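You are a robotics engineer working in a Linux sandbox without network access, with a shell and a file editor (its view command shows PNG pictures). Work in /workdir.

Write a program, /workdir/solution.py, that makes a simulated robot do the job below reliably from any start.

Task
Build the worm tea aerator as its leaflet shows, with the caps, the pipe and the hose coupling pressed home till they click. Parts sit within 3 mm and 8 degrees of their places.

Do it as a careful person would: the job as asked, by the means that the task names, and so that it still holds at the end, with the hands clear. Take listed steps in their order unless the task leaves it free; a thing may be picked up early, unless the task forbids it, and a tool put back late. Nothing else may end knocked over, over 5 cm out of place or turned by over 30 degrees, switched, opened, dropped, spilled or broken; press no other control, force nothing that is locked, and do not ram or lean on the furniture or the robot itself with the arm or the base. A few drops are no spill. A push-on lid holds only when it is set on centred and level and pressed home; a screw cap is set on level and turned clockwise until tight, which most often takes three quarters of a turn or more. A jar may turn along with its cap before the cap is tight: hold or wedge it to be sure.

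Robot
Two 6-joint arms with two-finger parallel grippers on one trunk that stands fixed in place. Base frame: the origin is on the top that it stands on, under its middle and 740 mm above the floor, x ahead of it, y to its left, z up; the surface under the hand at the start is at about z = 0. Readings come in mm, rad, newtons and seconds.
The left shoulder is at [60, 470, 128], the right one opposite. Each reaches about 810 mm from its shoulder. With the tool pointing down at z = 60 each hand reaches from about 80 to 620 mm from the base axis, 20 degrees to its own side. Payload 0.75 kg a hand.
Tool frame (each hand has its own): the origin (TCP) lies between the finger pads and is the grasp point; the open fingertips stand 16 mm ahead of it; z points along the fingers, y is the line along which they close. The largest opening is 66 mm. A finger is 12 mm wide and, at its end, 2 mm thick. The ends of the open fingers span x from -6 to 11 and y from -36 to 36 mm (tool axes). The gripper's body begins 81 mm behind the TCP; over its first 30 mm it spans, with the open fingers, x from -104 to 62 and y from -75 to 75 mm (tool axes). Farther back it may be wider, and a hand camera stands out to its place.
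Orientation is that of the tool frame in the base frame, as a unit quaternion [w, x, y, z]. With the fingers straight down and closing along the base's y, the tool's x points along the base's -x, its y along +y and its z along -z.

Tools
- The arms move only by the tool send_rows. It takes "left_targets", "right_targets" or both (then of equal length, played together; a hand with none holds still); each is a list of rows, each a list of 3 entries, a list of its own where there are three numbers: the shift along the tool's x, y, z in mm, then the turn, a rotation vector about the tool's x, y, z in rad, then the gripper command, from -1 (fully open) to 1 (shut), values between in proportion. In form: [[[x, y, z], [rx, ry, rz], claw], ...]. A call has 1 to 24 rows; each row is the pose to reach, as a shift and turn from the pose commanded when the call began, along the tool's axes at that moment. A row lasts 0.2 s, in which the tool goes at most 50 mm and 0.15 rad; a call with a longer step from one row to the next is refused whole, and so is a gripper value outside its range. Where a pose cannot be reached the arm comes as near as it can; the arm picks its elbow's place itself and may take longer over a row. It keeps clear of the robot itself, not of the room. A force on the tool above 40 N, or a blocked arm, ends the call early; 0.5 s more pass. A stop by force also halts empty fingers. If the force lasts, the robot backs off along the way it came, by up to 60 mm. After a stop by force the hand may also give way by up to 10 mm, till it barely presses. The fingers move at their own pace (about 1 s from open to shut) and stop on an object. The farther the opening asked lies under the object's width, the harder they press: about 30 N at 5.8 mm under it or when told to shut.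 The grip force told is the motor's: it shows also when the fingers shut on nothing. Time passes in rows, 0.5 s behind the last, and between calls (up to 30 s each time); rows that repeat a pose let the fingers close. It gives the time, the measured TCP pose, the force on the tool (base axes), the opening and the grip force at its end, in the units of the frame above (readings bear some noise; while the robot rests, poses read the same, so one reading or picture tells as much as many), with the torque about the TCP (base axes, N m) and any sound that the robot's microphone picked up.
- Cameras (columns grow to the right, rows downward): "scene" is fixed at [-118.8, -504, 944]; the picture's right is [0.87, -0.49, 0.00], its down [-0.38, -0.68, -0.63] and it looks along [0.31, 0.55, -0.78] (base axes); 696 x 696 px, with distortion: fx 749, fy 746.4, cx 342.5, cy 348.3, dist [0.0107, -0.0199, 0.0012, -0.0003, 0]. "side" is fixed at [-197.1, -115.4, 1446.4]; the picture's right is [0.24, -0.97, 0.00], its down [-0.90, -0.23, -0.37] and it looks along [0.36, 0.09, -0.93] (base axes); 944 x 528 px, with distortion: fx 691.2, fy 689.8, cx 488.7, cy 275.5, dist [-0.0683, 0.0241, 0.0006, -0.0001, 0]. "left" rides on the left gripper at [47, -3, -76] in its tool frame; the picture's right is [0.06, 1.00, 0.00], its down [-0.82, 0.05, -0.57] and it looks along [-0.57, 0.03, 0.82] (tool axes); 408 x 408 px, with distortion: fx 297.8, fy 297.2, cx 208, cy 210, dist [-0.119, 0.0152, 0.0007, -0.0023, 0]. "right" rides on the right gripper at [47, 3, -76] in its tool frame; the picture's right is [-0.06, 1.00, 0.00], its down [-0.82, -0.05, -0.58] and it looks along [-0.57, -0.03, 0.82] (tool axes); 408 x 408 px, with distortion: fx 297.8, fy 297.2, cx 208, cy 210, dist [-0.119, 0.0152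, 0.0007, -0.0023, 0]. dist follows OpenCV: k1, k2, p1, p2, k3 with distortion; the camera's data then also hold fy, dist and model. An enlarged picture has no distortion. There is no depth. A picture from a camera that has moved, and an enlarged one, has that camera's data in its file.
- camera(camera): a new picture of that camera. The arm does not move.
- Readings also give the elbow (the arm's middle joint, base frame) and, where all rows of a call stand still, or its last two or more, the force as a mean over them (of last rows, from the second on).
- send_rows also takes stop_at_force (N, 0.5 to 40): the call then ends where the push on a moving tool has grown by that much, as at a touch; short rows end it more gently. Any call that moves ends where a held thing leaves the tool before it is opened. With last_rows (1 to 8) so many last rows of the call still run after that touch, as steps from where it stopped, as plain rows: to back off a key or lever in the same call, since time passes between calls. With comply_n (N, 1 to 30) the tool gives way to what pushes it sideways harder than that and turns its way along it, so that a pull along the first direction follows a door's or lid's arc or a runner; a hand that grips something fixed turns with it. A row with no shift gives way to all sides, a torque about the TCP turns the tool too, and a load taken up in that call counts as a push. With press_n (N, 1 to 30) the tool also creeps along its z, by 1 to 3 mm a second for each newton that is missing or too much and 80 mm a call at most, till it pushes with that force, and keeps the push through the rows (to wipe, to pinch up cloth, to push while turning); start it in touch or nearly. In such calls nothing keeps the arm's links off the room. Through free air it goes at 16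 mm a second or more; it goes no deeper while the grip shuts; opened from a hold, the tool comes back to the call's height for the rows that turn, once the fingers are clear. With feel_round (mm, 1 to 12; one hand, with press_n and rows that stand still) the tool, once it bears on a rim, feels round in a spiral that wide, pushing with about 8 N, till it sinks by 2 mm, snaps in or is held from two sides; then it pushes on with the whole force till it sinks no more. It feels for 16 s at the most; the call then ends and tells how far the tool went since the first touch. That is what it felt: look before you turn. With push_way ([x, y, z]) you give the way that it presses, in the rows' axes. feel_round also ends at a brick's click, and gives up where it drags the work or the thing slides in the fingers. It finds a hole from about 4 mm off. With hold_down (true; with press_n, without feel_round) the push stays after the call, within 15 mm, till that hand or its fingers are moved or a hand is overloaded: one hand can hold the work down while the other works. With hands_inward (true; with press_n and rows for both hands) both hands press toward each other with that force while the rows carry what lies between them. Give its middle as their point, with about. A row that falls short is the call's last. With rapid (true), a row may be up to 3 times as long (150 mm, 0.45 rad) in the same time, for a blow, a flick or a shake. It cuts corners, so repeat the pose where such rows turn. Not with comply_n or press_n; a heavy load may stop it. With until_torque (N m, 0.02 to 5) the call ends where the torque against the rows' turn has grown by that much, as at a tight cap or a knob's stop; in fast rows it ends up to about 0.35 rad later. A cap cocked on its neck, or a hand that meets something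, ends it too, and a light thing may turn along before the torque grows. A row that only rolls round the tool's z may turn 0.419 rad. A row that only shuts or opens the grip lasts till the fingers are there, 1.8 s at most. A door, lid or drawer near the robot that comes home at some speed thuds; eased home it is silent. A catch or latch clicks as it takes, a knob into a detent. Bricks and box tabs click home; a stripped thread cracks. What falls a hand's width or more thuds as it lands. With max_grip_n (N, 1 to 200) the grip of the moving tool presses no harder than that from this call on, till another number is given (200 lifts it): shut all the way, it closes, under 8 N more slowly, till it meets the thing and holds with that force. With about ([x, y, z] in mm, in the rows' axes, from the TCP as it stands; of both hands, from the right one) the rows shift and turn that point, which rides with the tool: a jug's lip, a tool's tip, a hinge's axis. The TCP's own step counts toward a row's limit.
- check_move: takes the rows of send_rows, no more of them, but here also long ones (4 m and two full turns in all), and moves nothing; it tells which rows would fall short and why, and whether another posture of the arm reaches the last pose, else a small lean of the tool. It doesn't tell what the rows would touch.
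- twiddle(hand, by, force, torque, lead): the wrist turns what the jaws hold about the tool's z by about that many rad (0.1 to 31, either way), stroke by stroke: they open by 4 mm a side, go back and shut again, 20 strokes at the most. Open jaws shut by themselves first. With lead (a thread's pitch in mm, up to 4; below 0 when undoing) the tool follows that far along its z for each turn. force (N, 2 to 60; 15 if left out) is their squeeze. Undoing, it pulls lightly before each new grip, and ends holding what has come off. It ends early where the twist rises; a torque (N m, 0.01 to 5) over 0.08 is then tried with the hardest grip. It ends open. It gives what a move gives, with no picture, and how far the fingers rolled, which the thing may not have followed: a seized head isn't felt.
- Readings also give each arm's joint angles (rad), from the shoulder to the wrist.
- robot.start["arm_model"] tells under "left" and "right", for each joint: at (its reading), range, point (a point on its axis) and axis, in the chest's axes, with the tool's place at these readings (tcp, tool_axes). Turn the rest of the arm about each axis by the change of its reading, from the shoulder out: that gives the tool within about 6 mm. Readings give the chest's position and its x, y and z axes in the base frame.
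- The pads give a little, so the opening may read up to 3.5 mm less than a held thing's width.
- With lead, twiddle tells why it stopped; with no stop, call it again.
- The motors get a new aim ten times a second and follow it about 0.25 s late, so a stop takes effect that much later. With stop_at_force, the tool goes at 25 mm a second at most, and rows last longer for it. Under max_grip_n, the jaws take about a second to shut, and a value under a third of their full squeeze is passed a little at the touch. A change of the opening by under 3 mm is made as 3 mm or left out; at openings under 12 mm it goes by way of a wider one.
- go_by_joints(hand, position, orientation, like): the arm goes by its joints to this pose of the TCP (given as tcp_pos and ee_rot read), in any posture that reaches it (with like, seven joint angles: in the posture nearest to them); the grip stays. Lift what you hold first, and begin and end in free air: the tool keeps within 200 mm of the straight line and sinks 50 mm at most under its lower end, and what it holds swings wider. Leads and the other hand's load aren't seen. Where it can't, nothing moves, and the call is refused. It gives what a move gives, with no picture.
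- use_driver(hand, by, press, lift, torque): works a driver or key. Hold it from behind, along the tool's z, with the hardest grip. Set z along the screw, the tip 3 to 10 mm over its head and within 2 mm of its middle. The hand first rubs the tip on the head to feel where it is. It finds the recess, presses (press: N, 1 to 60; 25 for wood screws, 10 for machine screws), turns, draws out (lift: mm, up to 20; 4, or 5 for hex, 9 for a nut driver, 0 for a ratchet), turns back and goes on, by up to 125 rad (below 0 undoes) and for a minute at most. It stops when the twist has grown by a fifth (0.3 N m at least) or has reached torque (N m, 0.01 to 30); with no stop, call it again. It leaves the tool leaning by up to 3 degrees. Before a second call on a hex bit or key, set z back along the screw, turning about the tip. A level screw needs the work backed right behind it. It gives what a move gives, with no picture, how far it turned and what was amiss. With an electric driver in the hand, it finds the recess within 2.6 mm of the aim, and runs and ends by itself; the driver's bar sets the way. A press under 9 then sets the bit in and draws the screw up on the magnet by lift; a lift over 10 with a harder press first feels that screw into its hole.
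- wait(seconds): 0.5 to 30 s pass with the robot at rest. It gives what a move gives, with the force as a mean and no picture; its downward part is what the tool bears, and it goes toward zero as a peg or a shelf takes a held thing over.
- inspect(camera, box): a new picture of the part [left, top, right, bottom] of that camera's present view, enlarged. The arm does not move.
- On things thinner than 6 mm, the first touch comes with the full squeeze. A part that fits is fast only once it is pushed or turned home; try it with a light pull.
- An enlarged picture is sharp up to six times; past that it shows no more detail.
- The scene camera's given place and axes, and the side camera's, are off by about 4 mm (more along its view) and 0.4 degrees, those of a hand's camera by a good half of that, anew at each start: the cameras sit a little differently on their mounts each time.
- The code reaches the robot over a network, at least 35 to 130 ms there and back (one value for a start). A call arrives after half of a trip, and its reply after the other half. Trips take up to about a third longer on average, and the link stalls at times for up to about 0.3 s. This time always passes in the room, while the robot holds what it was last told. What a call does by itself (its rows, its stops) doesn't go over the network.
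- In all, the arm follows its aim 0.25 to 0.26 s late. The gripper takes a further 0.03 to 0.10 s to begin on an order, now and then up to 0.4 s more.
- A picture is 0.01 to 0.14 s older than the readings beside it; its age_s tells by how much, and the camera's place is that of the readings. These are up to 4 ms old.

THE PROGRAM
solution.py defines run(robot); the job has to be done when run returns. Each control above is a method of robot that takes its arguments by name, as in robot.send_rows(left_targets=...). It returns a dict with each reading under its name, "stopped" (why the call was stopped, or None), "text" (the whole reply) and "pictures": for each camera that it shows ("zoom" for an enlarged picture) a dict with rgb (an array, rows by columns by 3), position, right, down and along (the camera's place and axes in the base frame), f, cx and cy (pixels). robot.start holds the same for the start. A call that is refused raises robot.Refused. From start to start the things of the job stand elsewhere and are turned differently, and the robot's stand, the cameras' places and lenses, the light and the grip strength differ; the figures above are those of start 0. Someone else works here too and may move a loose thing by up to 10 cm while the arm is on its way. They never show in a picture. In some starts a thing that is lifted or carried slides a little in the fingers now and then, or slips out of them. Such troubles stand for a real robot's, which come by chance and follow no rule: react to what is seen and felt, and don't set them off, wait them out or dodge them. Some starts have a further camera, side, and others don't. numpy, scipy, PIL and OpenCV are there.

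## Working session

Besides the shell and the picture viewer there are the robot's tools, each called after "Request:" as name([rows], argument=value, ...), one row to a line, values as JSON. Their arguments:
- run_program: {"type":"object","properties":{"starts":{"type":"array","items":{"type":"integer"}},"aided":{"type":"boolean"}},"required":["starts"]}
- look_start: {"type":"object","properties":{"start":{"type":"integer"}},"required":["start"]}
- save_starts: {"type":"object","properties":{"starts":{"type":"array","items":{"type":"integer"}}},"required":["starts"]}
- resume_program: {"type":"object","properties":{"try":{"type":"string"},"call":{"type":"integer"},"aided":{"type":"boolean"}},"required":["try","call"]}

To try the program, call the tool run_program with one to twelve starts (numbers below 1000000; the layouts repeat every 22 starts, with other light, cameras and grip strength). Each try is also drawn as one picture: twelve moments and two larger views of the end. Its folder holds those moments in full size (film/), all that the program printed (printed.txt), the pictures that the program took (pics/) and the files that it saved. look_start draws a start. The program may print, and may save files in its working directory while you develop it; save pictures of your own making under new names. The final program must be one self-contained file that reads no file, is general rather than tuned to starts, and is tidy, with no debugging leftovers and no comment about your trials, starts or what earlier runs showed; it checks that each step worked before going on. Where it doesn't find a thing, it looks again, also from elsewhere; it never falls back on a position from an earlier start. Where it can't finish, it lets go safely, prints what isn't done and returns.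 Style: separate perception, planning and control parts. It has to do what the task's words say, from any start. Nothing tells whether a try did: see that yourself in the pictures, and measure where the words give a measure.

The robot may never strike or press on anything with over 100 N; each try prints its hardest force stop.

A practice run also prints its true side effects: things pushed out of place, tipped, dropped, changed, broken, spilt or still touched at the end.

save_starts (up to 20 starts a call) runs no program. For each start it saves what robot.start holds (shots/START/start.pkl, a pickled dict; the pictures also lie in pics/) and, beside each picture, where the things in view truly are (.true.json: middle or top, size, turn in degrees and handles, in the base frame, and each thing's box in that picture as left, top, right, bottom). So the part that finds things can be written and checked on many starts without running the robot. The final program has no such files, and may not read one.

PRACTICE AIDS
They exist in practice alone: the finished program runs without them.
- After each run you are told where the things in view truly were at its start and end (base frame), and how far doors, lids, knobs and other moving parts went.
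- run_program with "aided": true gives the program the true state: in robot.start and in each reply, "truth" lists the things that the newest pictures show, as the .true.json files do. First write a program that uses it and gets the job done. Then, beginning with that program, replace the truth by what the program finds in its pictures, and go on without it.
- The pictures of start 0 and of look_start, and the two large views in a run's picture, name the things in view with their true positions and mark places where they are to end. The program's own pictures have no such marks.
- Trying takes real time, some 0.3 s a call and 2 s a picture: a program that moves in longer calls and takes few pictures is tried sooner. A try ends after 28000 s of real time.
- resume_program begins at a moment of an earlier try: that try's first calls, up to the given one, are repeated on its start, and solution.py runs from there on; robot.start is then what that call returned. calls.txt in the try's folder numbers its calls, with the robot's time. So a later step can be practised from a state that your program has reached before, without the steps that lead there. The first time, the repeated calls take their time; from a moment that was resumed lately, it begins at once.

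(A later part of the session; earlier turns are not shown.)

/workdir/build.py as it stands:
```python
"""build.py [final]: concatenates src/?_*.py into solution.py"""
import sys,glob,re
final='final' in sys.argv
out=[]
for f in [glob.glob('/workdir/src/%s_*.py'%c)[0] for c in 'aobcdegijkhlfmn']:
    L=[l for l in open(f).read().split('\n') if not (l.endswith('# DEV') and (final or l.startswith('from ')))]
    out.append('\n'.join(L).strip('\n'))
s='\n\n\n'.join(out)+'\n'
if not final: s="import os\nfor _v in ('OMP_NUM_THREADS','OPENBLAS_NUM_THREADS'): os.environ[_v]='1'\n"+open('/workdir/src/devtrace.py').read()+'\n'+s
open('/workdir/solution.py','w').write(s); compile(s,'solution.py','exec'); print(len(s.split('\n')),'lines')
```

```bash
cd /workdir; wc -l src/*.py solution.py
```

```text
   188 src/a_geometry.py
   227 src/b_shapes.py
   171 src/c_fit.py
    94 src/d_parts.py
    64 src/devtrace.py
   105 src/e_gripper.py
   283 src/f_arm.py
   102 src/g_calibrate.py
    74 src/h_route.py
   170 src/i_furniture.py
   203 src/j_spot.py
   320 src/k_scene.py
   339 src/l_grasp.py
   315 src/m_hand.py
   300 src/n_job.py
    35 src/o_trouble.py
  2878 solution.py
  5868 total
```

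View /workdir/runs/033_start86/film.png

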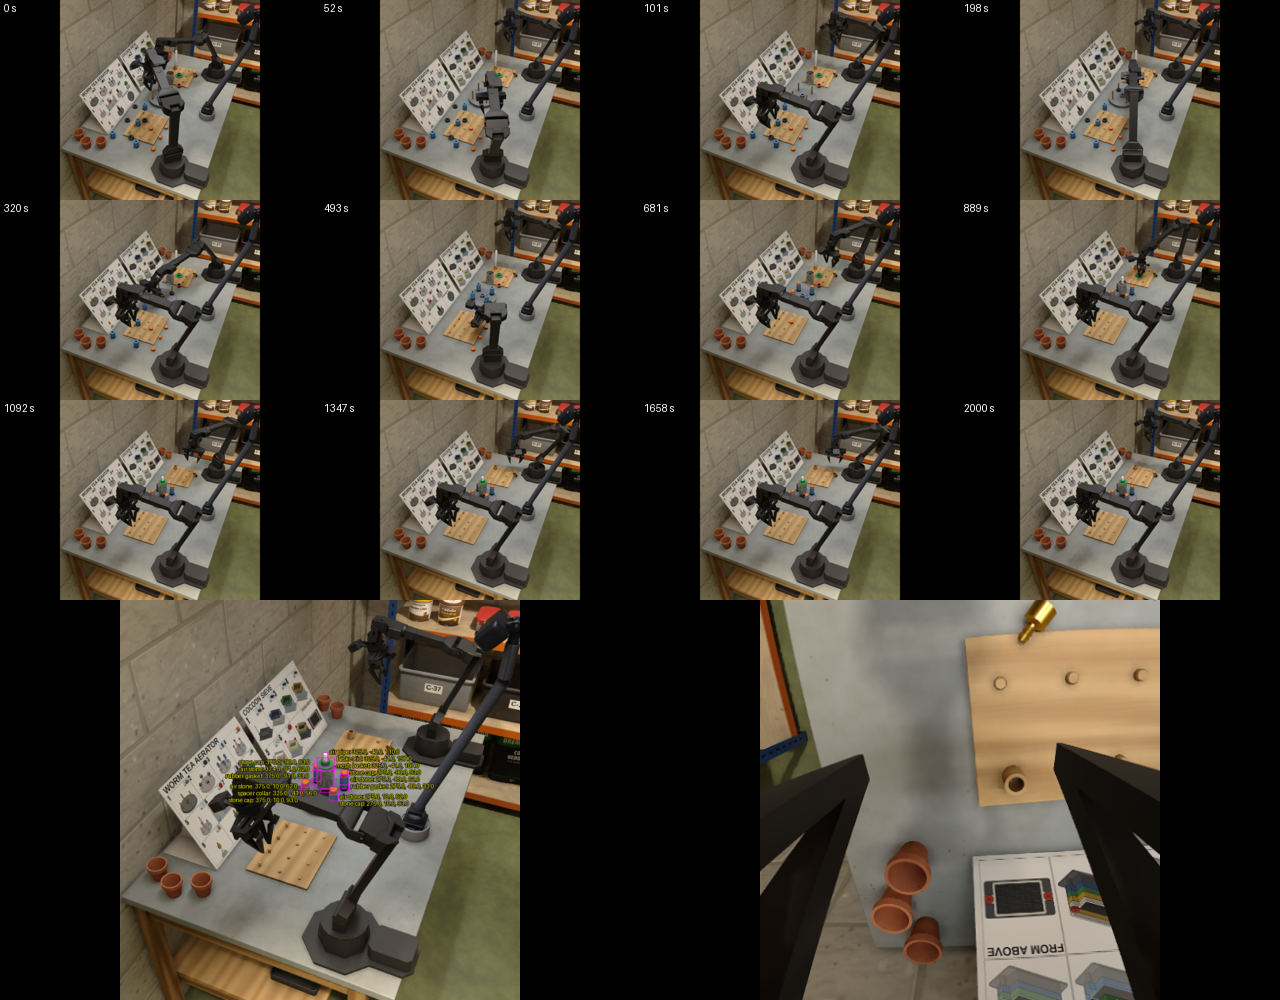

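```bash
cd /workdir && cat src/l_grasp.py
```

```text
from k_scene import *  # DEV

# ======================================================================================
# Planning: how to hold a part, take it and put it on
# ======================================================================================

PAD_MIDDLE = 2.0
FINGERTIPS = np.array([[6.5, 0, 15.7], [-2.0, 0, 15.7]])
LEANS = np.array([0, 10, 20, 30, 38, 45, 52, 59, -12, -24, -36]) * DEG
TURNING_LEANS = np.array([0, 20, 38, 45, 52, 70, 90, 110, 136, 141, -24, -38, -45, -70, -90, -110, -128, -134]) * DEG
RAISING_LEANS = np.array([38, 45, 52]) * DEG
HEADINGS = np.arange(-180, 180, 15) * DEG
LIFT, HOVER, RELEASE = 38.0, 22.0, 9.0
# Ways to vary a grip: its extra cost, how deep and how high it takes the part, and the room that the open fingers leave.
GRIP_VARIANTS = ((0, 3, 0, 13), (0.1, 9, 0, 13), (0.5, 9, 1.5, 13), (0.9, 9, 0, 8), (1.3, 9, 3, 13), (1.5, 9, 1.5, 8),
                 (1.6, 11, 0, 11))


def grip(kind, lean, depth, rise=0.0):
    """Tool pose in the part's frame: leaning against its axis, with the axis `depth` ahead of the TCP."""
    axes, pad = tool_axes(0, lean), np.array([PAD_MIDDLE, 0, depth])
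    tips = ((FINGERTIPS - pad) @ axes.T)[:, 2]
    height = np.clip(kind.grip_best, kind.grip_low + 1.5 - min(tips.min(), 0), kind.half - 1.5 - max(tips.max(), 0))
    return pose(axes, UP * (height + rise * np.sign(math.cos(lean))) - axes @ pad)


def lean_of(hold):
    return math.atan2(hold[0, 2], -hold[2, 2])


def lift_of(kind, frame, back, blocks):
    """The first move after the grip: the pipe is drawn out of its holder; all else goes straight up, or along `back`,
    if that is given and free."""
    if kind is PIPE and abs(frame[2, 2]) > 0.9:
        return frame[:3, 2] * np.sign(frame[2, 2]) * (LIFT + 20)
    if back is not None:
        passed = placed([shifted(frame, back * d) for d in np.linspace(6, kind.stand_off, 6)], kind.balls)
        if clearance(passed, kind.balls[:, 3], blocks).min() > 0:
            return back * kind.stand_off
    return UP * LIFT


def padded_hand(gap):
    """The hand's balls, with some room to spare around its body."""
    balls = hand_balls(gap)
    balls[:, 3] += np.clip(-balls[:, 2] / 25, 0, 3)
    return balls


def strain(arm, q):
    """How awkward a posture is: twisted, near a joint's end, near full stretch or near a singular place."""
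    wrist = arm.kinematics.chain(q)[1][3] - arm.kinematics.shoulder
    return (0.35 * q[3] ** 2 + 0.08 * q[5] ** 2 + 2 * ramp(arm.kinematics.spare(q), 0.25, 0.06) + 1.5 * ramp(q[4], 0.6, 0.25)
            + 1.5 * ramp(norm(wrist), 570, 598) + 2 * ramp(norm(wrist[:2]), 130, 50))


def cheapest(options, rest, limit=math.inf):
    """The best of (cost, option), under a limit, once `rest` has added its share; it returns (extra cost, plan) or None."""
    best = None
    for cost, option in sorted(options, key=lambda item: item[0]):
        if cost >= limit - 0.02:
            break
        found = rest(option)
        if found and cost + found[0] < limit:
            best = found[1]
            limit = best.cost = cost + found[0]
    return best


def remembered(function):
    """A function of a pose that works out each answer only once."""
    answers = {}

    def recall(frame):
        key = (frame * [50, 50, 50, 2]).round().astype(int).tobytes()
        if key not in answers:
            answers[key] = function(frame)
        return answers[key]
    return recall


class Plan:
    """A tool pose to reach, with what goes with it."""

    def __init__(self, arm, tool, **details):
        self.arm, self.tool, self.cost = arm, tool, 0.0
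        self.__dict__.update(details)


class Planner:
    """Chooses grasps and ways of putting down that the arm can reach without touching anything else."""

    def __init__(self, scene, arms):
        self.scene, self.arms = scene, arms
        self.parked_arms = {}
        for arm in arms:
            links = LINK_SHARES @ arm.kinematics.chain(arm.kinematics.posture(parked(arm)))[1][1:4]
            self.parked_arms[arm] = [Block(pose(None, middle), (radius, radius)) for middle, radius in zip(links, LINK_RADII)]
            self.parked_arms[arm].append(Block(parked(arm) @ pose(None, (-20, 0, -92)), (88, 78, 108)))

    def things(self, arm, without=None):
        """Obstacles for an arm: those of the scene, and the other arm, which is parked while this one works."""
        return self.scene.things(without) + self.parked_arms[self.arms[arm is self.arms[0]]]

    def way(self, arm, tool, held=None):
        """Postures that lead to a tool pose, with a part in the hand or none."""
        goal = None if tool is None else arm.kinematics.posture(tool, margin=0.03, spare=3.0, bent=0.15)
        for margin in () if goal is None else (14.0, 7.0, 3.0):
            found = route(arm, goal, self.load(arm, held), self.scene.floors() + self.things(arm), margin)
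            if found:
                return found
        raise NoWay('no clear way')

    def viewpoint(self, arm, point, distance=185.0, spare=25.0, held=None, avoid=()):
        """A clear tool pose with a slanting view of the point, from another side than the poses to `avoid`."""
        blocks, options = self.things(arm), []
        balls = self.load(arm, held)
        for extra, swerve, lean in itertools.product((0, 45, 100), np.arange(-180, 180, 30) * DEG, (-10, 5, 20, 35)):
            tool = viewing_pose(arm, point, distance + extra, bearing(arm, point) + swerve, lean * DEG, 0.4 if held else 0.18)
            q = arm.kinematics.posture(tool)
            if q is not None:
                again = sum(3 * ramp(norm(difference(tool, other)[3:]), 1.0, 0.3) for other in avoid)
                options.append((strain(arm, q) + extra / 70 + ((lean - 8) / 25) ** 2 + again, (tool, q)))

        def rest_of(option):
            tool, q = option
            if room_along(arm, [q], balls, blocks + self.scene.floors())[0] < 16:
                return None
            eye = carry(tool, arm.mount[:3, 3])
            sight = point + unit(eye - point) * np.arange(spare + 12, norm(eye - point), 8)[:, None]
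            return 2 * ramp(clearance(sight[None], np.zeros(len(sight)), blocks)[0], 12, 0), Plan(arm, tool)
        plan = cheapest(options, rest_of)
        return plan and plan.tool

    @staticmethod
    def load(arm, held):
        """The balls that ride on the tool."""
        if not held:
            return hand_balls(arm.gap)
        return np.r_[hand_balls(arm.gap), np.c_[carry(held.frame, held.kind.balls[:, :3]), held.kind.balls[:, 3]]]

    @staticmethod
    def postures(arm, tools):
        """Postures for tool poses, as far as each is in reach and near the one before."""
        found = []
        for tool in tools:
            q = arm.kinematics.posture(tool)
            if q is None or found and np.abs(q - found[-1]).max() > 0.8:
                break
            found.append(q)
        return found

    def taking(self, arm, part, use, leans, near=None, without=None, limit=math.inf):
        """The best grasp of a part. `use(grip)` plans what is done with it next; `near` is a posture to stay close to."""
        kind, rest, use = part.kind, self.scene.resting(part), remembered(use)
        floors, own = self.scene.floors(), Part(kind, rest).blocks()
        things = [block for block in self.things(arm, without or part) if block not in ROBOT_BODY]
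        toward = -UP if abs(rest[2, 2]) < 0.999 else level(bearing(arm, part.middle))
        frames = [framed(rest[:3, 3], side * rest[:3, 2], toward) @ pose(turn_z(heading))
                  for side in ((1, -1) if kind.either_way else (1,)) for heading in HEADINGS]
        options = []
        for lean in leans:
            hold = grip(kind, lean, 9)
            for frame in frames:
                tool = frame @ hold
                q = arm.kinematics.posture(tool) if tool[2, 2] < -0.5 and abs(tool[2, 1]) < 0.5 else None
                if q is not None and use(hold):
                    cost = strain(arm, q) + 4 * tool[2, 1] ** 2 + (0 if near is None else min(sweep(arm, q, near) / 200, 0.7))
                    cost += sum(1.5 * ramp(norm(difference(tool, other)[3:]), 0.7, 0.2) for other in part.tried_grasps)
                    options.append((cost + use(hold).cost, (frame, lean)))

        def rest_of(option):
            frame, lean = option
            for extra, depth, rise, spare in GRIP_VARIANTS:
                hold = grip(kind, lean, depth, rise)
                if depth < 6 and (kind.grip_high - kind.grip_low < 30 or not use(hold)):
                    continue
                tool, opening = frame @ hold, min(kind.width + spare, WIDE_OPEN)
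                back = unit(0.25 * UP - tool[:3, 2])
                way = self.postures(arm, [shifted(tool, back * d) for d in np.linspace(0, kind.stand_off, 5)])
                if len(way) < 5:
                    return None
                hand = padded_hand(opening)
                if room_along(arm, way[:1], hand, floors)[0] < 0.7:
                    continue
                cramped = room_along(arm, way[:1], hand, ROBOT_BODY)[0] < 12
                lift = lift_of(kind, frame, back if cramped else None, things + floors)
                lifted = self.postures(arm, [tool, shifted(tool, lift)])
                if len(lifted) < 2:
                    return None
                room = room_along(arm, way + lifted[1:], hand, things).min()
                if room < -12:
                    return None
                if room < 1.5 or room_along(arm, way, hand, own).min() < 0.5:
                    continue
                from_body = room_along(arm, way + lifted[1:], hand, ROBOT_BODY).min()
                if from_body < -12 or from_body < 12 and not arm.clears_body([way[-1], way[0], lifted[1]], opening):
                    return None
                plan = Plan(arm, tool, part=part, grip=hold, rest=rest, opening=opening, back=back, lift=lift, lean=lean)
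                return extra + 1.5 * ramp(room, 8, 1.5) + 3 * ramp(from_body, 12, -9), plan
            return None
        return cheapest(options, rest_of, limit)

    def putting(self, arm, kind, hold, target, travel=0.0, presses=False, without=None, near=None, rating=None):
        """The best way to bring a part, held with the tool at `hold` in its frame, down onto a target pose.

        The part may be turned about the vertical, at the cost of `rating(pose)`. It slides `travel` mm from the first
        touch; where the hand cannot follow so far, it is let go `drop` mm early."""
        floors, things = self.scene.floors(), self.things(arm, without)
        above = max(travel + HOVER, (kind.depth(-target[:3, 2]) - (target[:3, :3] @ hold[:3, 3])[2]) + 28)
        heights = np.linspace(above, 0, int(above / 7) + 2)
        most = 0.0 if presses else max(travel - 22, 0.0)
        hand = padded_hand(min(kind.width + RELEASE, WIDE_OPEN))
        options = []
        for heading in HEADINGS + bearing(arm, target[:3, 3]):
            frame = pose(turn_z(heading) @ target[:3, :3], target[:3, 3])
            tool = frame @ hold
            q = arm.kinematics.posture(shifted(tool, UP * above)) if tool[2, 2] < -0.48 else None
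            if q is not None:
                give = np.abs(arm.yielding(q, carry(inverse(hold), kind.mouth), -UP * (30 if presses else 10)))
                cost = strain(arm, q) + 12 * (give[3] + give[5]) + (0 if near is None else min(sweep(arm, q, near) / 100, 1.5))
                options.append((cost, tool))

        def rest_of(tool):
            way = self.postures(arm, [shifted(tool, UP * h) for h in heights])
            room = room_along(arm, way, hand, things)
            free = (room > 1.0) & (room_along(arm, way, hand, floors) > 0.7)
            count = int(np.argmin(np.r_[free, False]))
            if not count or heights[count - 1] > most:
                return None
            while count > 1 and room[count - 1] < 3 and heights[count - 2] <= most and heights[count - 1] > 0:
                count -= 1
            drop = heights[count - 1]
            extra = drop / 25 + ramp(room[:count].min(), 4, 1) + (rating(tool @ inverse(hold)) if rating else 0)
            return extra < math.inf and (extra, Plan(arm, tool, drop=drop, above=above))
        return cheapest(options, rest_of)

    def seating(self, arm, seat, hold, without=None, near=None):
        """The best way onto a seat; grips that hide the part's mouth or tip it out of the picture cost more."""
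        awkward = 0.7 * ((lean_of(hold) - seat.kind.lean) / seat.kind.lean_spread) ** 2
        plan = awkward < 4 and self.putting(arm, seat.kind, hold, pose(None, carry(self.scene.base, seat.frame[:3, 3])),
                                            seat.travel, seat.clicks, without, near)
        if plan:
            plan.cost += awkward
        return plan

    def free_spots(self, arm, kind, near, without=None):
        """Bare places of the bench with room around and above them and within easy reach, the handiest first."""
        points = Grid(20.0, (80, 480), (-540, 541)).points(0).reshape(-1, 3)
        blocks = self.things(arm, without) + self.scene.floors()[1:]
        room = clearance(points[:, None] + UP * 6, np.zeros(1), blocks, enough=kind.radius + 70) - kind.radius
        headroom = clearance(points[:, None] + UP * 110, np.zeros(1), self.things(arm, without), enough=150.0)
        reach = norm((points - arm.kinematics.shoulder)[:, :2], axis=1)
        cost = (3 * ramp(room, 65, 12) ** 2 + 2 * ramp(headroom, 150, 60) + ((reach - 370) / 150) ** 2
                + norm((points - near)[:, :2], axis=1) / 400)
        cost[(room < 12) | ~self.scene.on_bench(points)] = math.inf
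        found = []
        while cost.min() < math.inf and len(found) < 3:
            found.append(points[np.argmin(cost)])
            cost[norm(points - found[-1], axis=1) < 70] = math.inf
        return found

    def shelving(self, arm, kind, near, without=None):
        """A function that plans how to set a held part down near a point: upright, or else lying and easy to take."""
        spots = self.free_spots(arm, kind, near, without)
        seat = min((seat for seats in STEPS for seat in seats if seat.kind is kind), key=lambda seat: seat in self.scene.built)

        def standing(hold, spot, posture=None):
            return self.putting(arm, kind, hold, pose(None, spot + UP * kind.half), without=without, near=posture)

        @remembered
        def onward(hold):
            """What follows when the part is taken from lying: the pipe is stood up, all else goes on its seat."""
            return standing(hold, spots[0]) if kind is PIPE else self.seating(arm, seat, hold, without)

        @remembered
        def handiness(frame):
            around = self.things(arm, without) + self.scene.floors()[1:]
            if clearance(carry(frame, kind.balls[None, :, :3]), kind.balls[:, 3], around)[0] < 5:
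                return math.inf
            plan = self.taking(arm, Part(kind, frame), onward, RAISING_LEANS, without=without)
            return 0.5 + plan.cost if plan else math.inf

        def plan_for(hold, posture=None):
            lean, plans = lean_of(hold), []
            for spot in spots:
                if abs(lean) < 62 * DEG:
                    plans.append(standing(hold, spot, posture))
                if 28 * DEG < abs(lean) < 152 * DEG and not any(plans):
                    lying = framed(spot + UP * kind.radius, EX, -UP * np.sign(lean))
                    plans.append(self.putting(arm, kind, hold, lying, without=without, near=posture, rating=handiness))
            return min(filter(None, plans), key=lambda plan: plan.cost + 0.15 * plans.index(plan), default=None)
        return plan_for

    def best_taking(self, parts, use, leans, chosen):
        """The best grasp of any of the parts, by the arm `chosen` or by either.

        Parts on the deck go first, and those that have given trouble last."""
        best, limit = None, math.inf
        pairs = [(norm((part.middle - arm.kinematics.shoulder)[:2]), arm, part) for part in parts for arm in self.arms]
        for reach, arm, part in sorted(pairs, key=lambda pair: abs(pair[0] - 350)):
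            if chosen in (None, arm) and reach < 760:
                handicap = part.failures - 5 * (self.scene.ground(part.middle) == DECK)
                plan = self.taking(arm, part, use(arm, part), leans, chosen and chosen.q, limit=limit - handicap)
                if plan:
                    best, limit = plan, plan.cost + handicap
        return best

    def direct(self, parts, seat, chosen=None):
        """The best grasp from which one of the parts can go straight onto the seat."""
        return self.best_taking(parts, lambda arm, part: lambda hold: self.seating(arm, seat, hold, part), LEANS, chosen)

    def staging(self, parts, chosen=None):
        """The best grasp with which one of the parts can be set down elsewhere, more handily."""
        return self.best_taking(parts, lambda arm, part: self.shelving(arm, part.kind, part.middle, part),
                                TURNING_LEANS, chosen)

    def thumbing(self, seat, height, busy):
        """The best way to set the fingertips on a part that stands `height` above its seat; the `busy` arm is preferred.

        A part that does not click is then pushed down by `depth`, as far as the hand can follow it."""
        point, hand = carry(self.scene.base, seat.pressed_at + UP * height), hand_balls(seat.gap)
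        travel = 0.0 if seat.clicks else height
        depths = np.r_[-HOVER - seat.top + seat.pressed_at[2], np.linspace(0, travel, int(travel / 7) + 2)]
        options = []
        for arm, lean, heading in itertools.product(self.arms, (0, 12, 24, 36), HEADINGS):
            axes, tip = tool_axes(heading, lean * DEG), FINGERTIPS[0] if lean else FINGERTIPS.mean(0)
            tool = pose(axes, point - axes @ tip)
            q = arm.kinematics.posture(shifted(tool, -UP * depths[0]))
            if q is not None:
                options.append((strain(arm, q) + lean / 30 + 0.5 * (arm is not busy), Plan(arm, tool, tip=tip)))

        def rest_of(plan):
            way = self.postures(plan.arm, [shifted(plan.tool, -UP * depth) for depth in depths])
            free = room_along(plan.arm, way, hand, self.things(plan.arm, seat)) > 0.5
            count = int(np.argmin(np.r_[free, False]))
            plan.depth = depths[count - 1]
            return count > 1 and plan.depth >= min(travel, 10) and ((travel - plan.depth) / 40, plan)
        return cheapest(options, rest_of)
```

```bash
cd /workdir && cat src/n_job.py
```

```text
from m_hand import *  # DEV

# ======================================================================================
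# The job
# ======================================================================================

BASE_LOOKOUTS = ((430, -60), (400, -78), (470, -45), (320, -62))                               # reach, degrees outward
SURVEY = ((450, -70), (450, -45), (330, -72), (330, -35), (330, 0), (170, -65), (170, 0))
BASE_VIEWS = ((300, 0, 0, 0.2), (270, 0.7, 5, 0.15), (270, -0.7, 5, 0.15), (230, 0, 25, 0.15), (240, 0, -5, 0.1),
              (330, 0, 20, 0.15))                                                   # distance, swerve, lean, off axis
SEARCH_SPOTS = [np.array([x, y, 10.0]) for x in (110, 270, 420) for y in (-520, -350, -175, 0, 175, 350, 520)]
PATIENCE = 20                   # troubles at one seat; a vain search of the whole bench counts as seven
MISHAPS = (Trouble, ArithmeticError, LookupError, ValueError, cv2.error)       # a picture may also defy the reckoning


class Survey:
    """The first look at the bench from high above, which also calibrates the arms."""

    def __init__(self, arms, scene):
        self.arms, self.scene = arms, scene

    @staticmethod
    def glide(arm, tool):
        """Go to a pose above everything. Returns whether it is in reach."""
        q = arm.kinematics.posture(tool)
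        if q is not None:
            arm.follow([q], pace=45, free=False)
        return q is not None

    @staticmethod
    def look(arm):
        view = arm.look()
        if arm.mount_score < 0.88:
            measure_mount(arm, view)
        return view

    def lookout(self, arm):
        """A picture that shows the base, and the base's fit in it."""
        for reach, degrees in BASE_LOOKOUTS:
            if self.glide(arm, polar(arm, reach, degrees, 265, -5)):
                view = self.look(arm)
                fit = search_base(view, self.scene.base_shape)
                if fit:
                    return view, fit
        raise Trouble('the base is not in sight')

    def sight_base(self, arm):
        """Find the base and look at it from several sides. Returns the sightings and the first picture."""
        scene, (first, fit) = self.scene, self.lookout(arm)
        middle = fit.frame[:3, 3] + UP * 50
        corners = carry(fit.frame, [1.2 * post + UP * z for post in POSTS for z in (20, POST_TOP)])
        if scene.base is None:
            scene.base = levelled(fit.frame)
        guess = min((fit.frame @ pose(turn_z(k * math.pi / 2)) for k in range(4)),
                    key=lambda frame: norm(difference(frame, scene.base)[3:]))
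        sightings = [Sighting(first, fit_base(first, scene.base_shape, guess, reach=3) or fit, whole=True)]
        for distance, swerve, lean, off_axis in BASE_VIEWS:
            tool = viewing_pose(arm, middle, distance, bearing(arm, middle) + swerve, lean * DEG, off_axis)
            lowest = 230 if abs(tool[1, 3] - middle[1]) > 170 else 190
            if self.glide(arm, shifted(tool, UP * max(lowest - tool[2, 3], 0))):
                view = arm.look(corners)
                found = fit_base(view, scene.base_shape, guess, reach=60)
                if found:
                    sightings.append(Sighting(view, found, whole=True))
        self.glide(arm, polar(arm, *BASE_LOOKOUTS[0], 265, -5))
        return sightings, first

    def run(self):
        scene, sightings, views = self.scene, [], []
        scene.base, scene.loose = None, []
        for arm in self.arms:
            arm.pin()
            if arm.tool[2, 3] < 270:
                arm.follow([arm.kinematics.raised(arm.q, 280 - arm.tool[2, 3])], pace=45, free=False)
        for arm in self.arms:
            self.glide(arm, parked(arm))
        for arm in self.arms:
            found, first = self.sight_base(arm)
            sightings += found
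            views.append(first)
            for reach, degrees in SURVEY:
                if self.glide(arm, polar(arm, reach, degrees, 260, -15 if reach < 400 else -8)):
                    views.append(self.look(arm))
            self.glide(arm, parked(arm))
        scene.calibrate(self.arms, sightings)
        misses = [norm(sighting.frame()[:3, 3] - scene.base[:3, 3]) for sighting in sightings]
        note('misses', np.sort(misses))  # DEV
        if sum(miss < 5 for miss in misses) < max(len(misses) - 2, 7):
            raise Trouble('the views of the base do not agree')
        scene.furnish([view.arm.place_view(view) for view in views])
        for kinds in (SEARCH_ORDER[:1], SEARCH_ORDER[1:]):
            for view in views:
                scene.observe(view, kinds)
        scene.calibrate(self.arms, sightings)
        scene.furnish([view.arm.place_view(view) for view in views])
        scene.loose += [Part(PIPE, frame) for frame in scene.holders()]
        note('survey', ' '.join('%s(%d,%d,%d;%d;%.1f)' % (p.kind.name, *p.middle.round(), round(angle_between(p.axis, UP) / DEG), p.sharpness) for p in scene.loose))  # DEV


class Job:
    """Fills the seats one by one, and copes with what goes wrong."""

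    def __init__(self, robot):
        self.ear = Ear()
        self.arms = [Arm(robot, side, self.ear) for side in ('left', 'right')]
        self.scene = Scene()
        self.planner = Planner(self.scene, self.arms)
        self.hands = Hands(self.arms, self.scene, self.planner)
        self.search_poses = []
        self.to_do = [seat for seats in STEPS for seat in seats]

    # ---- looking for things

    def scan(self, point):
        """A wide look at a place, from another side than before; None where there is no way to one."""
        hands = self.hands
        if not hands.held and abs(point[1]) > 90:
            hands.use(self.arms[int(point[1] < 0)])
        if not hands.held:
            hands.arm.claw = claw_for(WIDE_OPEN)
        earlier = [tool for place, tool in self.search_poses if norm(place - point) < 60][-3:]
        try:
            view = hands.look_at(point, 300.0, 60.0, earlier)
        except NoWay:
            return None
        self.search_poses.append((point, view.tool))
        return view

    def search(self, kind, places, looks=None):
        """Look twice at each of some places, then over the whole bench, until a part of this kind shows up."""
        known = self.scene.parts(kind)
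        spots = [place * [1, 1, 0] + UP * 10 for place in places] * 2
        spots += sorted(SEARCH_SPOTS, key=lambda spot: norm(spot - places[0]))
        for view in filter(None, map(self.scan, spots[:looks])):
            self.scene.observe(view)
            if kind is PIPE and not self.scene.parts(PIPE):
                self.scene.find_pipe(view)
            note('   searched', [tuple(p.middle.round().astype(int).tolist()) for p in self.scene.parts(kind)])  # DEV
            if any(part not in known for part in self.scene.parts(kind)):
                return

    def search_base(self):
        shifts = np.array([(0, 0, 60), (0, 0, 60), (0, 80, 60), (0, -80, 60), (-80, 0, 60), (80, 0, 60)])
        return any(map(self.scene.find_base, filter(None, map(self.scan, self.scene.base[:3, 3] + shifts))))

    def clearest(self, kind):
        """As many parts of a kind as are still needed: those seen most clearly, but none that has failed too often."""
        parts = sorted((part for part in self.scene.parts(kind) if part.failures < 5), key=lambda part: -part.sharpness)
        return parts[:sum(seat.kind is kind for seat in self.to_do)]

    def candidates(self, kind):
        """The parts to choose from. If none is left, the search begins with those that may have been misread."""
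        if not self.clearest(kind):
            doubtful = [part for part in self.scene.loose if part not in self.clearest(part.kind)]
            for part in doubtful:
                self.scene.forget(part)
            self.search(kind, [part.middle for part in doubtful] + [self.scene.base[:3, 3]])
        if not self.clearest(kind):
            raise Unseen(f'no {kind.name} is to be seen')
        return self.clearest(kind)

    # ---- building

    def fetch(self, seat):
        """Take a part for the seat. One that lies badly, or one that is in its way, is first set down elsewhere."""
        planner, hands = self.planner, self.hands
        for _ in range(6):
            parts = self.candidates(seat.kind)
            neighbours = [other for other in self.scene.loose if other.kind not in (seat.kind, PIPE) and other.failures < 3
                          and any(norm(other.middle - part.middle) < 60 + other.kind.size for part in parts)]
            direct = planner.direct(parts, seat)
            first = direct or planner.staging(parts) or planner.staging(neighbours)
            part = first.part if first else min(parts, key=lambda part: part.failures)
            part.failures += 1
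            note('take', part.kind.name, part.middle, part.axis, *([first.arm.side, 'lean', first.lean / DEG, 'cost', first.cost] if first else ['NO PLAN']), '' if direct else 'staging')  # DEV
            hands.use(first.arm if first else self.arms[int(part.middle[1] < 0)])
            hands.examine(part)
            if part in parts and hands.take(lambda: planner.direct([part], seat, hands.arm)):
                return
            if first and not direct and hands.take(lambda: planner.staging([part], hands.arm)):
                hands.set_down().failures = part.failures
        raise Trouble(f'no {seat.kind.name} can be taken')

    def get_clear(self, trouble):
        """After a trouble, free the hand from what it may touch. Returns the kind and place of a part that it has lost."""
        hands, arm = self.hands, self.hands.arm
        held, seat = hands.held, hands.threaded
        place = held and carry(arm.tool, held.frame[:3, 3])
        lost = held and (isinstance(trouble, Slip) or not arm.holds(held.kind.width))
        if lost or seat:
            hands.let_go()
        hemmed_in = isinstance(trouble, NoWay) and arm.tool[2, 3] < 220
        if lost or seat or hemmed_in or isinstance(trouble, Bump):
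            arm.rise(seat.travel + HOVER if seat else LIFT)
        return (held.kind, [place]) if lost and not seat else None

    def recover(self, trouble, seat):
        """Get the hand clear after a trouble, and look at what may have changed."""
        lost = self.get_clear(trouble)
        if isinstance(trouble, (Lost, Bump)) and not self.search_base() and self.hands.held:
            self.hands.set_down()                       # it blocks the view
            self.search_base()
        held = self.hands.held
        if lost and lost[0] is seat.kind and norm((lost[1][0] - carry(self.scene.base, seat.frame[:3, 3]))[:2]) < 15:
            self.scene.set_built(seat)                  # it may have fallen into place
        elif lost:
            self.search(*lost, looks=5)
        elif isinstance(trouble, Missing):
            self.search(trouble.kind, [trouble.place], looks=3)
        elif held and not isinstance(trouble, Lost):
            held.troubles += 1
            if held.troubles >= (4 if held.kind is PIPE else 2):
                self.hands.set_down()

    def fill(self, seat):
        """Fill a seat, trying again after troubles. Returns whether its part is home."""
        scene, hands = self.scene, self.hands
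        trouble, presses, patience = None, 0, PATIENCE
        self.ear.clicked = False
        while patience > 0:
            try:
                if trouble:
                    last, trouble = trouble, None
                    self.recover(last, seat)
                if hands.held and hands.held.kind is not seat.kind:
                    hands.set_down()
                if seat not in scene.built:
                    if not hands.held:
                        self.fetch(seat)
                    hands.slide_home(seat, *hands.thread(seat))
                height = hands.height_over(seat)
                clicked = self.ear.clicked
                note('done', seat.kind.name, clicked, height)  # DEV
                if height is None and not (clicked and seat.clicks):
                    scene.set_built(seat, False)
                    raise Missing(seat.kind, carry(scene.base, seat.frame[:3, 3]))
                home = clicked if seat.clicks else height < 3
                if home or presses == 4:
                    return home
                hands.press_from_above(seat, height)
                presses += 1
            except MISHAPS as caught:
                note_trouble(caught)  # DEV
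                trouble = caught
                patience -= 7 if isinstance(trouble, Unseen) else 1
        raise trouble

    def survey(self):
        """Survey the bench, anew if the views do not make sense."""
        for tries_left in (2, 1, 0):
            try:
                return Survey(self.arms, self.scene).run()
            except MISHAPS:
                note_trouble(sys.exc_info()[1])  # DEV
                self.scene.base = None
                if not tries_left:
                    raise

    def build(self):
        """Fill the seats in the leaflet's order, as long as each part at least goes on."""
        shoulder = self.arms[0].kinematics.shoulder
        for seats in STEPS:
            if STEPS.index(seats) not in MINE.get('steps', range(8)): continue  # DEV
            for seat in sorted(seats, key=lambda seat: -norm(carry(self.scene.base, seat.frame[:3, 3]) - shoulder)):
                if len(self.scene.built) < MINE.get('built', 0): self.scene.set_built(seat)  # DEV
                if self.fill(seat):
                    self.to_do.remove(seat)

    def withdraw(self, trouble):
        """Put down what the hand still holds, and take it away from the work."""
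        hands = self.hands
        for tries_left in (3, 2, 1, 0) if self.scene.base is not None else ():
            try:
                if trouble:
                    self.get_clear(trouble)
                if hands.held and tries_left:
                    hands.set_down()
                elif hands.held:
                    hands.lower_and_let_go()
                return hands.park()
            except MISHAPS as caught:
                note_trouble(caught)  # DEV
                trouble = caught


def run(robot):
    dev_prepare(robot)  # DEV
    job, trouble = Job(robot), None
    dev_start(job)  # DEV
    try:
        job.survey()
        job.build()
    except Exception as caught:         # whatever it is, the hand has to let go and get clear
        note_trouble(caught)  # DEV
        trouble = caught
        print(f'Stopped: {trouble}.')
    job.withdraw(trouble)
    left = ', '.join([seat.kind.name for seat in job.to_do] + ['a part whose catch has let go'] * job.ear.undone)
    print(f'Not in place or not clicked home: {left}.' if left else 'The aerator is built.')
    dev_end(job)  # DEV
```

```bash
cd /workdir && cp solution.py tmp/solution_final_033.py && python3 build.py && cat tmp/dev.json && cat tmp/replay.py && cat tmp/exp_body.py | tail -70 && awk '{print $2,$3}' runs/033_start86/calls.txt | head -3; tail -5 runs/033_start86/calls.txt | cut -c1-300
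```

```text
2994 lines
{}
import sys; sys.path.insert(0,'/workdir')
from lg import *
import f_arm, i_furniture
def rebuild(name):
    R=Run(name); L=R.L
    st=pickle.load(open('/workdir/shots/0/start.pkl','rb'))
    class Rb:
        start=st; Refused=ValueError; check_move=staticmethod(lambda **k:{"text":""})
    arms=[Arm(Rb,k,None) for k in('left','right')]
    for a in arms: a.errors,a.mount_error,a.told_mount=L['arms'][a.side]; a.read_q=a.kinematics.posture(parked(a))
    A={a.side:a for a in arms}
    n=int([l for l in open(R.dir+'/trace.txt') if ' survey ' in l][0].split()[2][1:])+1
    V=[R.view(i) for i in range(n)]
    for v in V: v.arm=A[v.side]; v.arm.place_view(v)
    V=[v for v in V if v.dist.any() and v.marks or v.dist.any() and v.tool[2,3]>240]
    sc=Scene(); sc.furnish(V)
    return R,sc,arms
import sys,pickle,os,json
sys.path.insert(0,'/workdir/src'); sys.path.insert(0,'/workdir'); sys.path.insert(0,'/workdir/tmp')
from l_grasp import *
import devtrace
def run(robot):
    devtrace.dev_prepare(robot)
    D=pickle.load(open('/workdir/tmp/scene32.pkl','rb'))
    L=pickle.load(open('/workdir/runs/020_start32/log.pkl','rb'))
    i=[k for k,c in enumerate(L['calls']) if c['t']<666.2 and c['side']=='left' and 'commanded' in c][-1]
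    arms=[Arm(robot,s,Ear()) for s in('left','right')]; arm=arms[0]; arm.commanded=L['calls'][i]['commanded']
    for a in arms: a.errors,a.mount_error,a.told_mount=L['arms'][a.side]
    arm.follow([arm.kinematics.raised(arm.q,80),arm.kinematics.posture(parked(arm))])
    sc=Scene(); sc.base,sc.leaflets,sc.pots=D['base'],D['leaf'],D['pots']; sc.boards=[Board(f,LARGE_PEGS if l else SMALL_PEGS) for f,l in D['boards']]
    P=Planner(sc,arms); rng=np.random.default_rng(0)
    def attempt(kind,c,axis):
        part=Part(kind,axis_pose(c,axis)); sc.loose=[part]; seat=[s[0] for s in STEPS if s[0].kind is kind][0]
        p=P.direct([part],seat,arm); w='d'
        if not p: p=P.staging([part],arm); w='s'
        return '%s%d%s'%(w,round(p.lean/DEG),'/' if abs(unit(p.lift)[2])<0.999 else '') if p else 'NONE'
    print('jitter',[attempt(CAP,np.array([177,442.5,8.5])+np.r_[rng.normal(0,1.5,2),0],UP) for _ in range(8)],flush=True)
    for kind,axis in ((CAP,UP),(CAP,-UP),(GASKET,UP),(STONE,UP),(LID,UP)):
        for r in (110,120,135):
            print(kind.name,axis[2],r+kind.radius,[attempt(kind,np.array([60,470,kind.half])+(r+kind.radius)*level(b*DEG),axis) for b in (-90,-70,-45,-15,10,35)],flush=True)
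0.8 s
1.7 s
3.5 s
3550 1992.8 s camera
3551 1993.2 s check_move
3552 1993.3 s check_move
3553 1998.0 s send_rows
3554 1999.8 s send_rows
```

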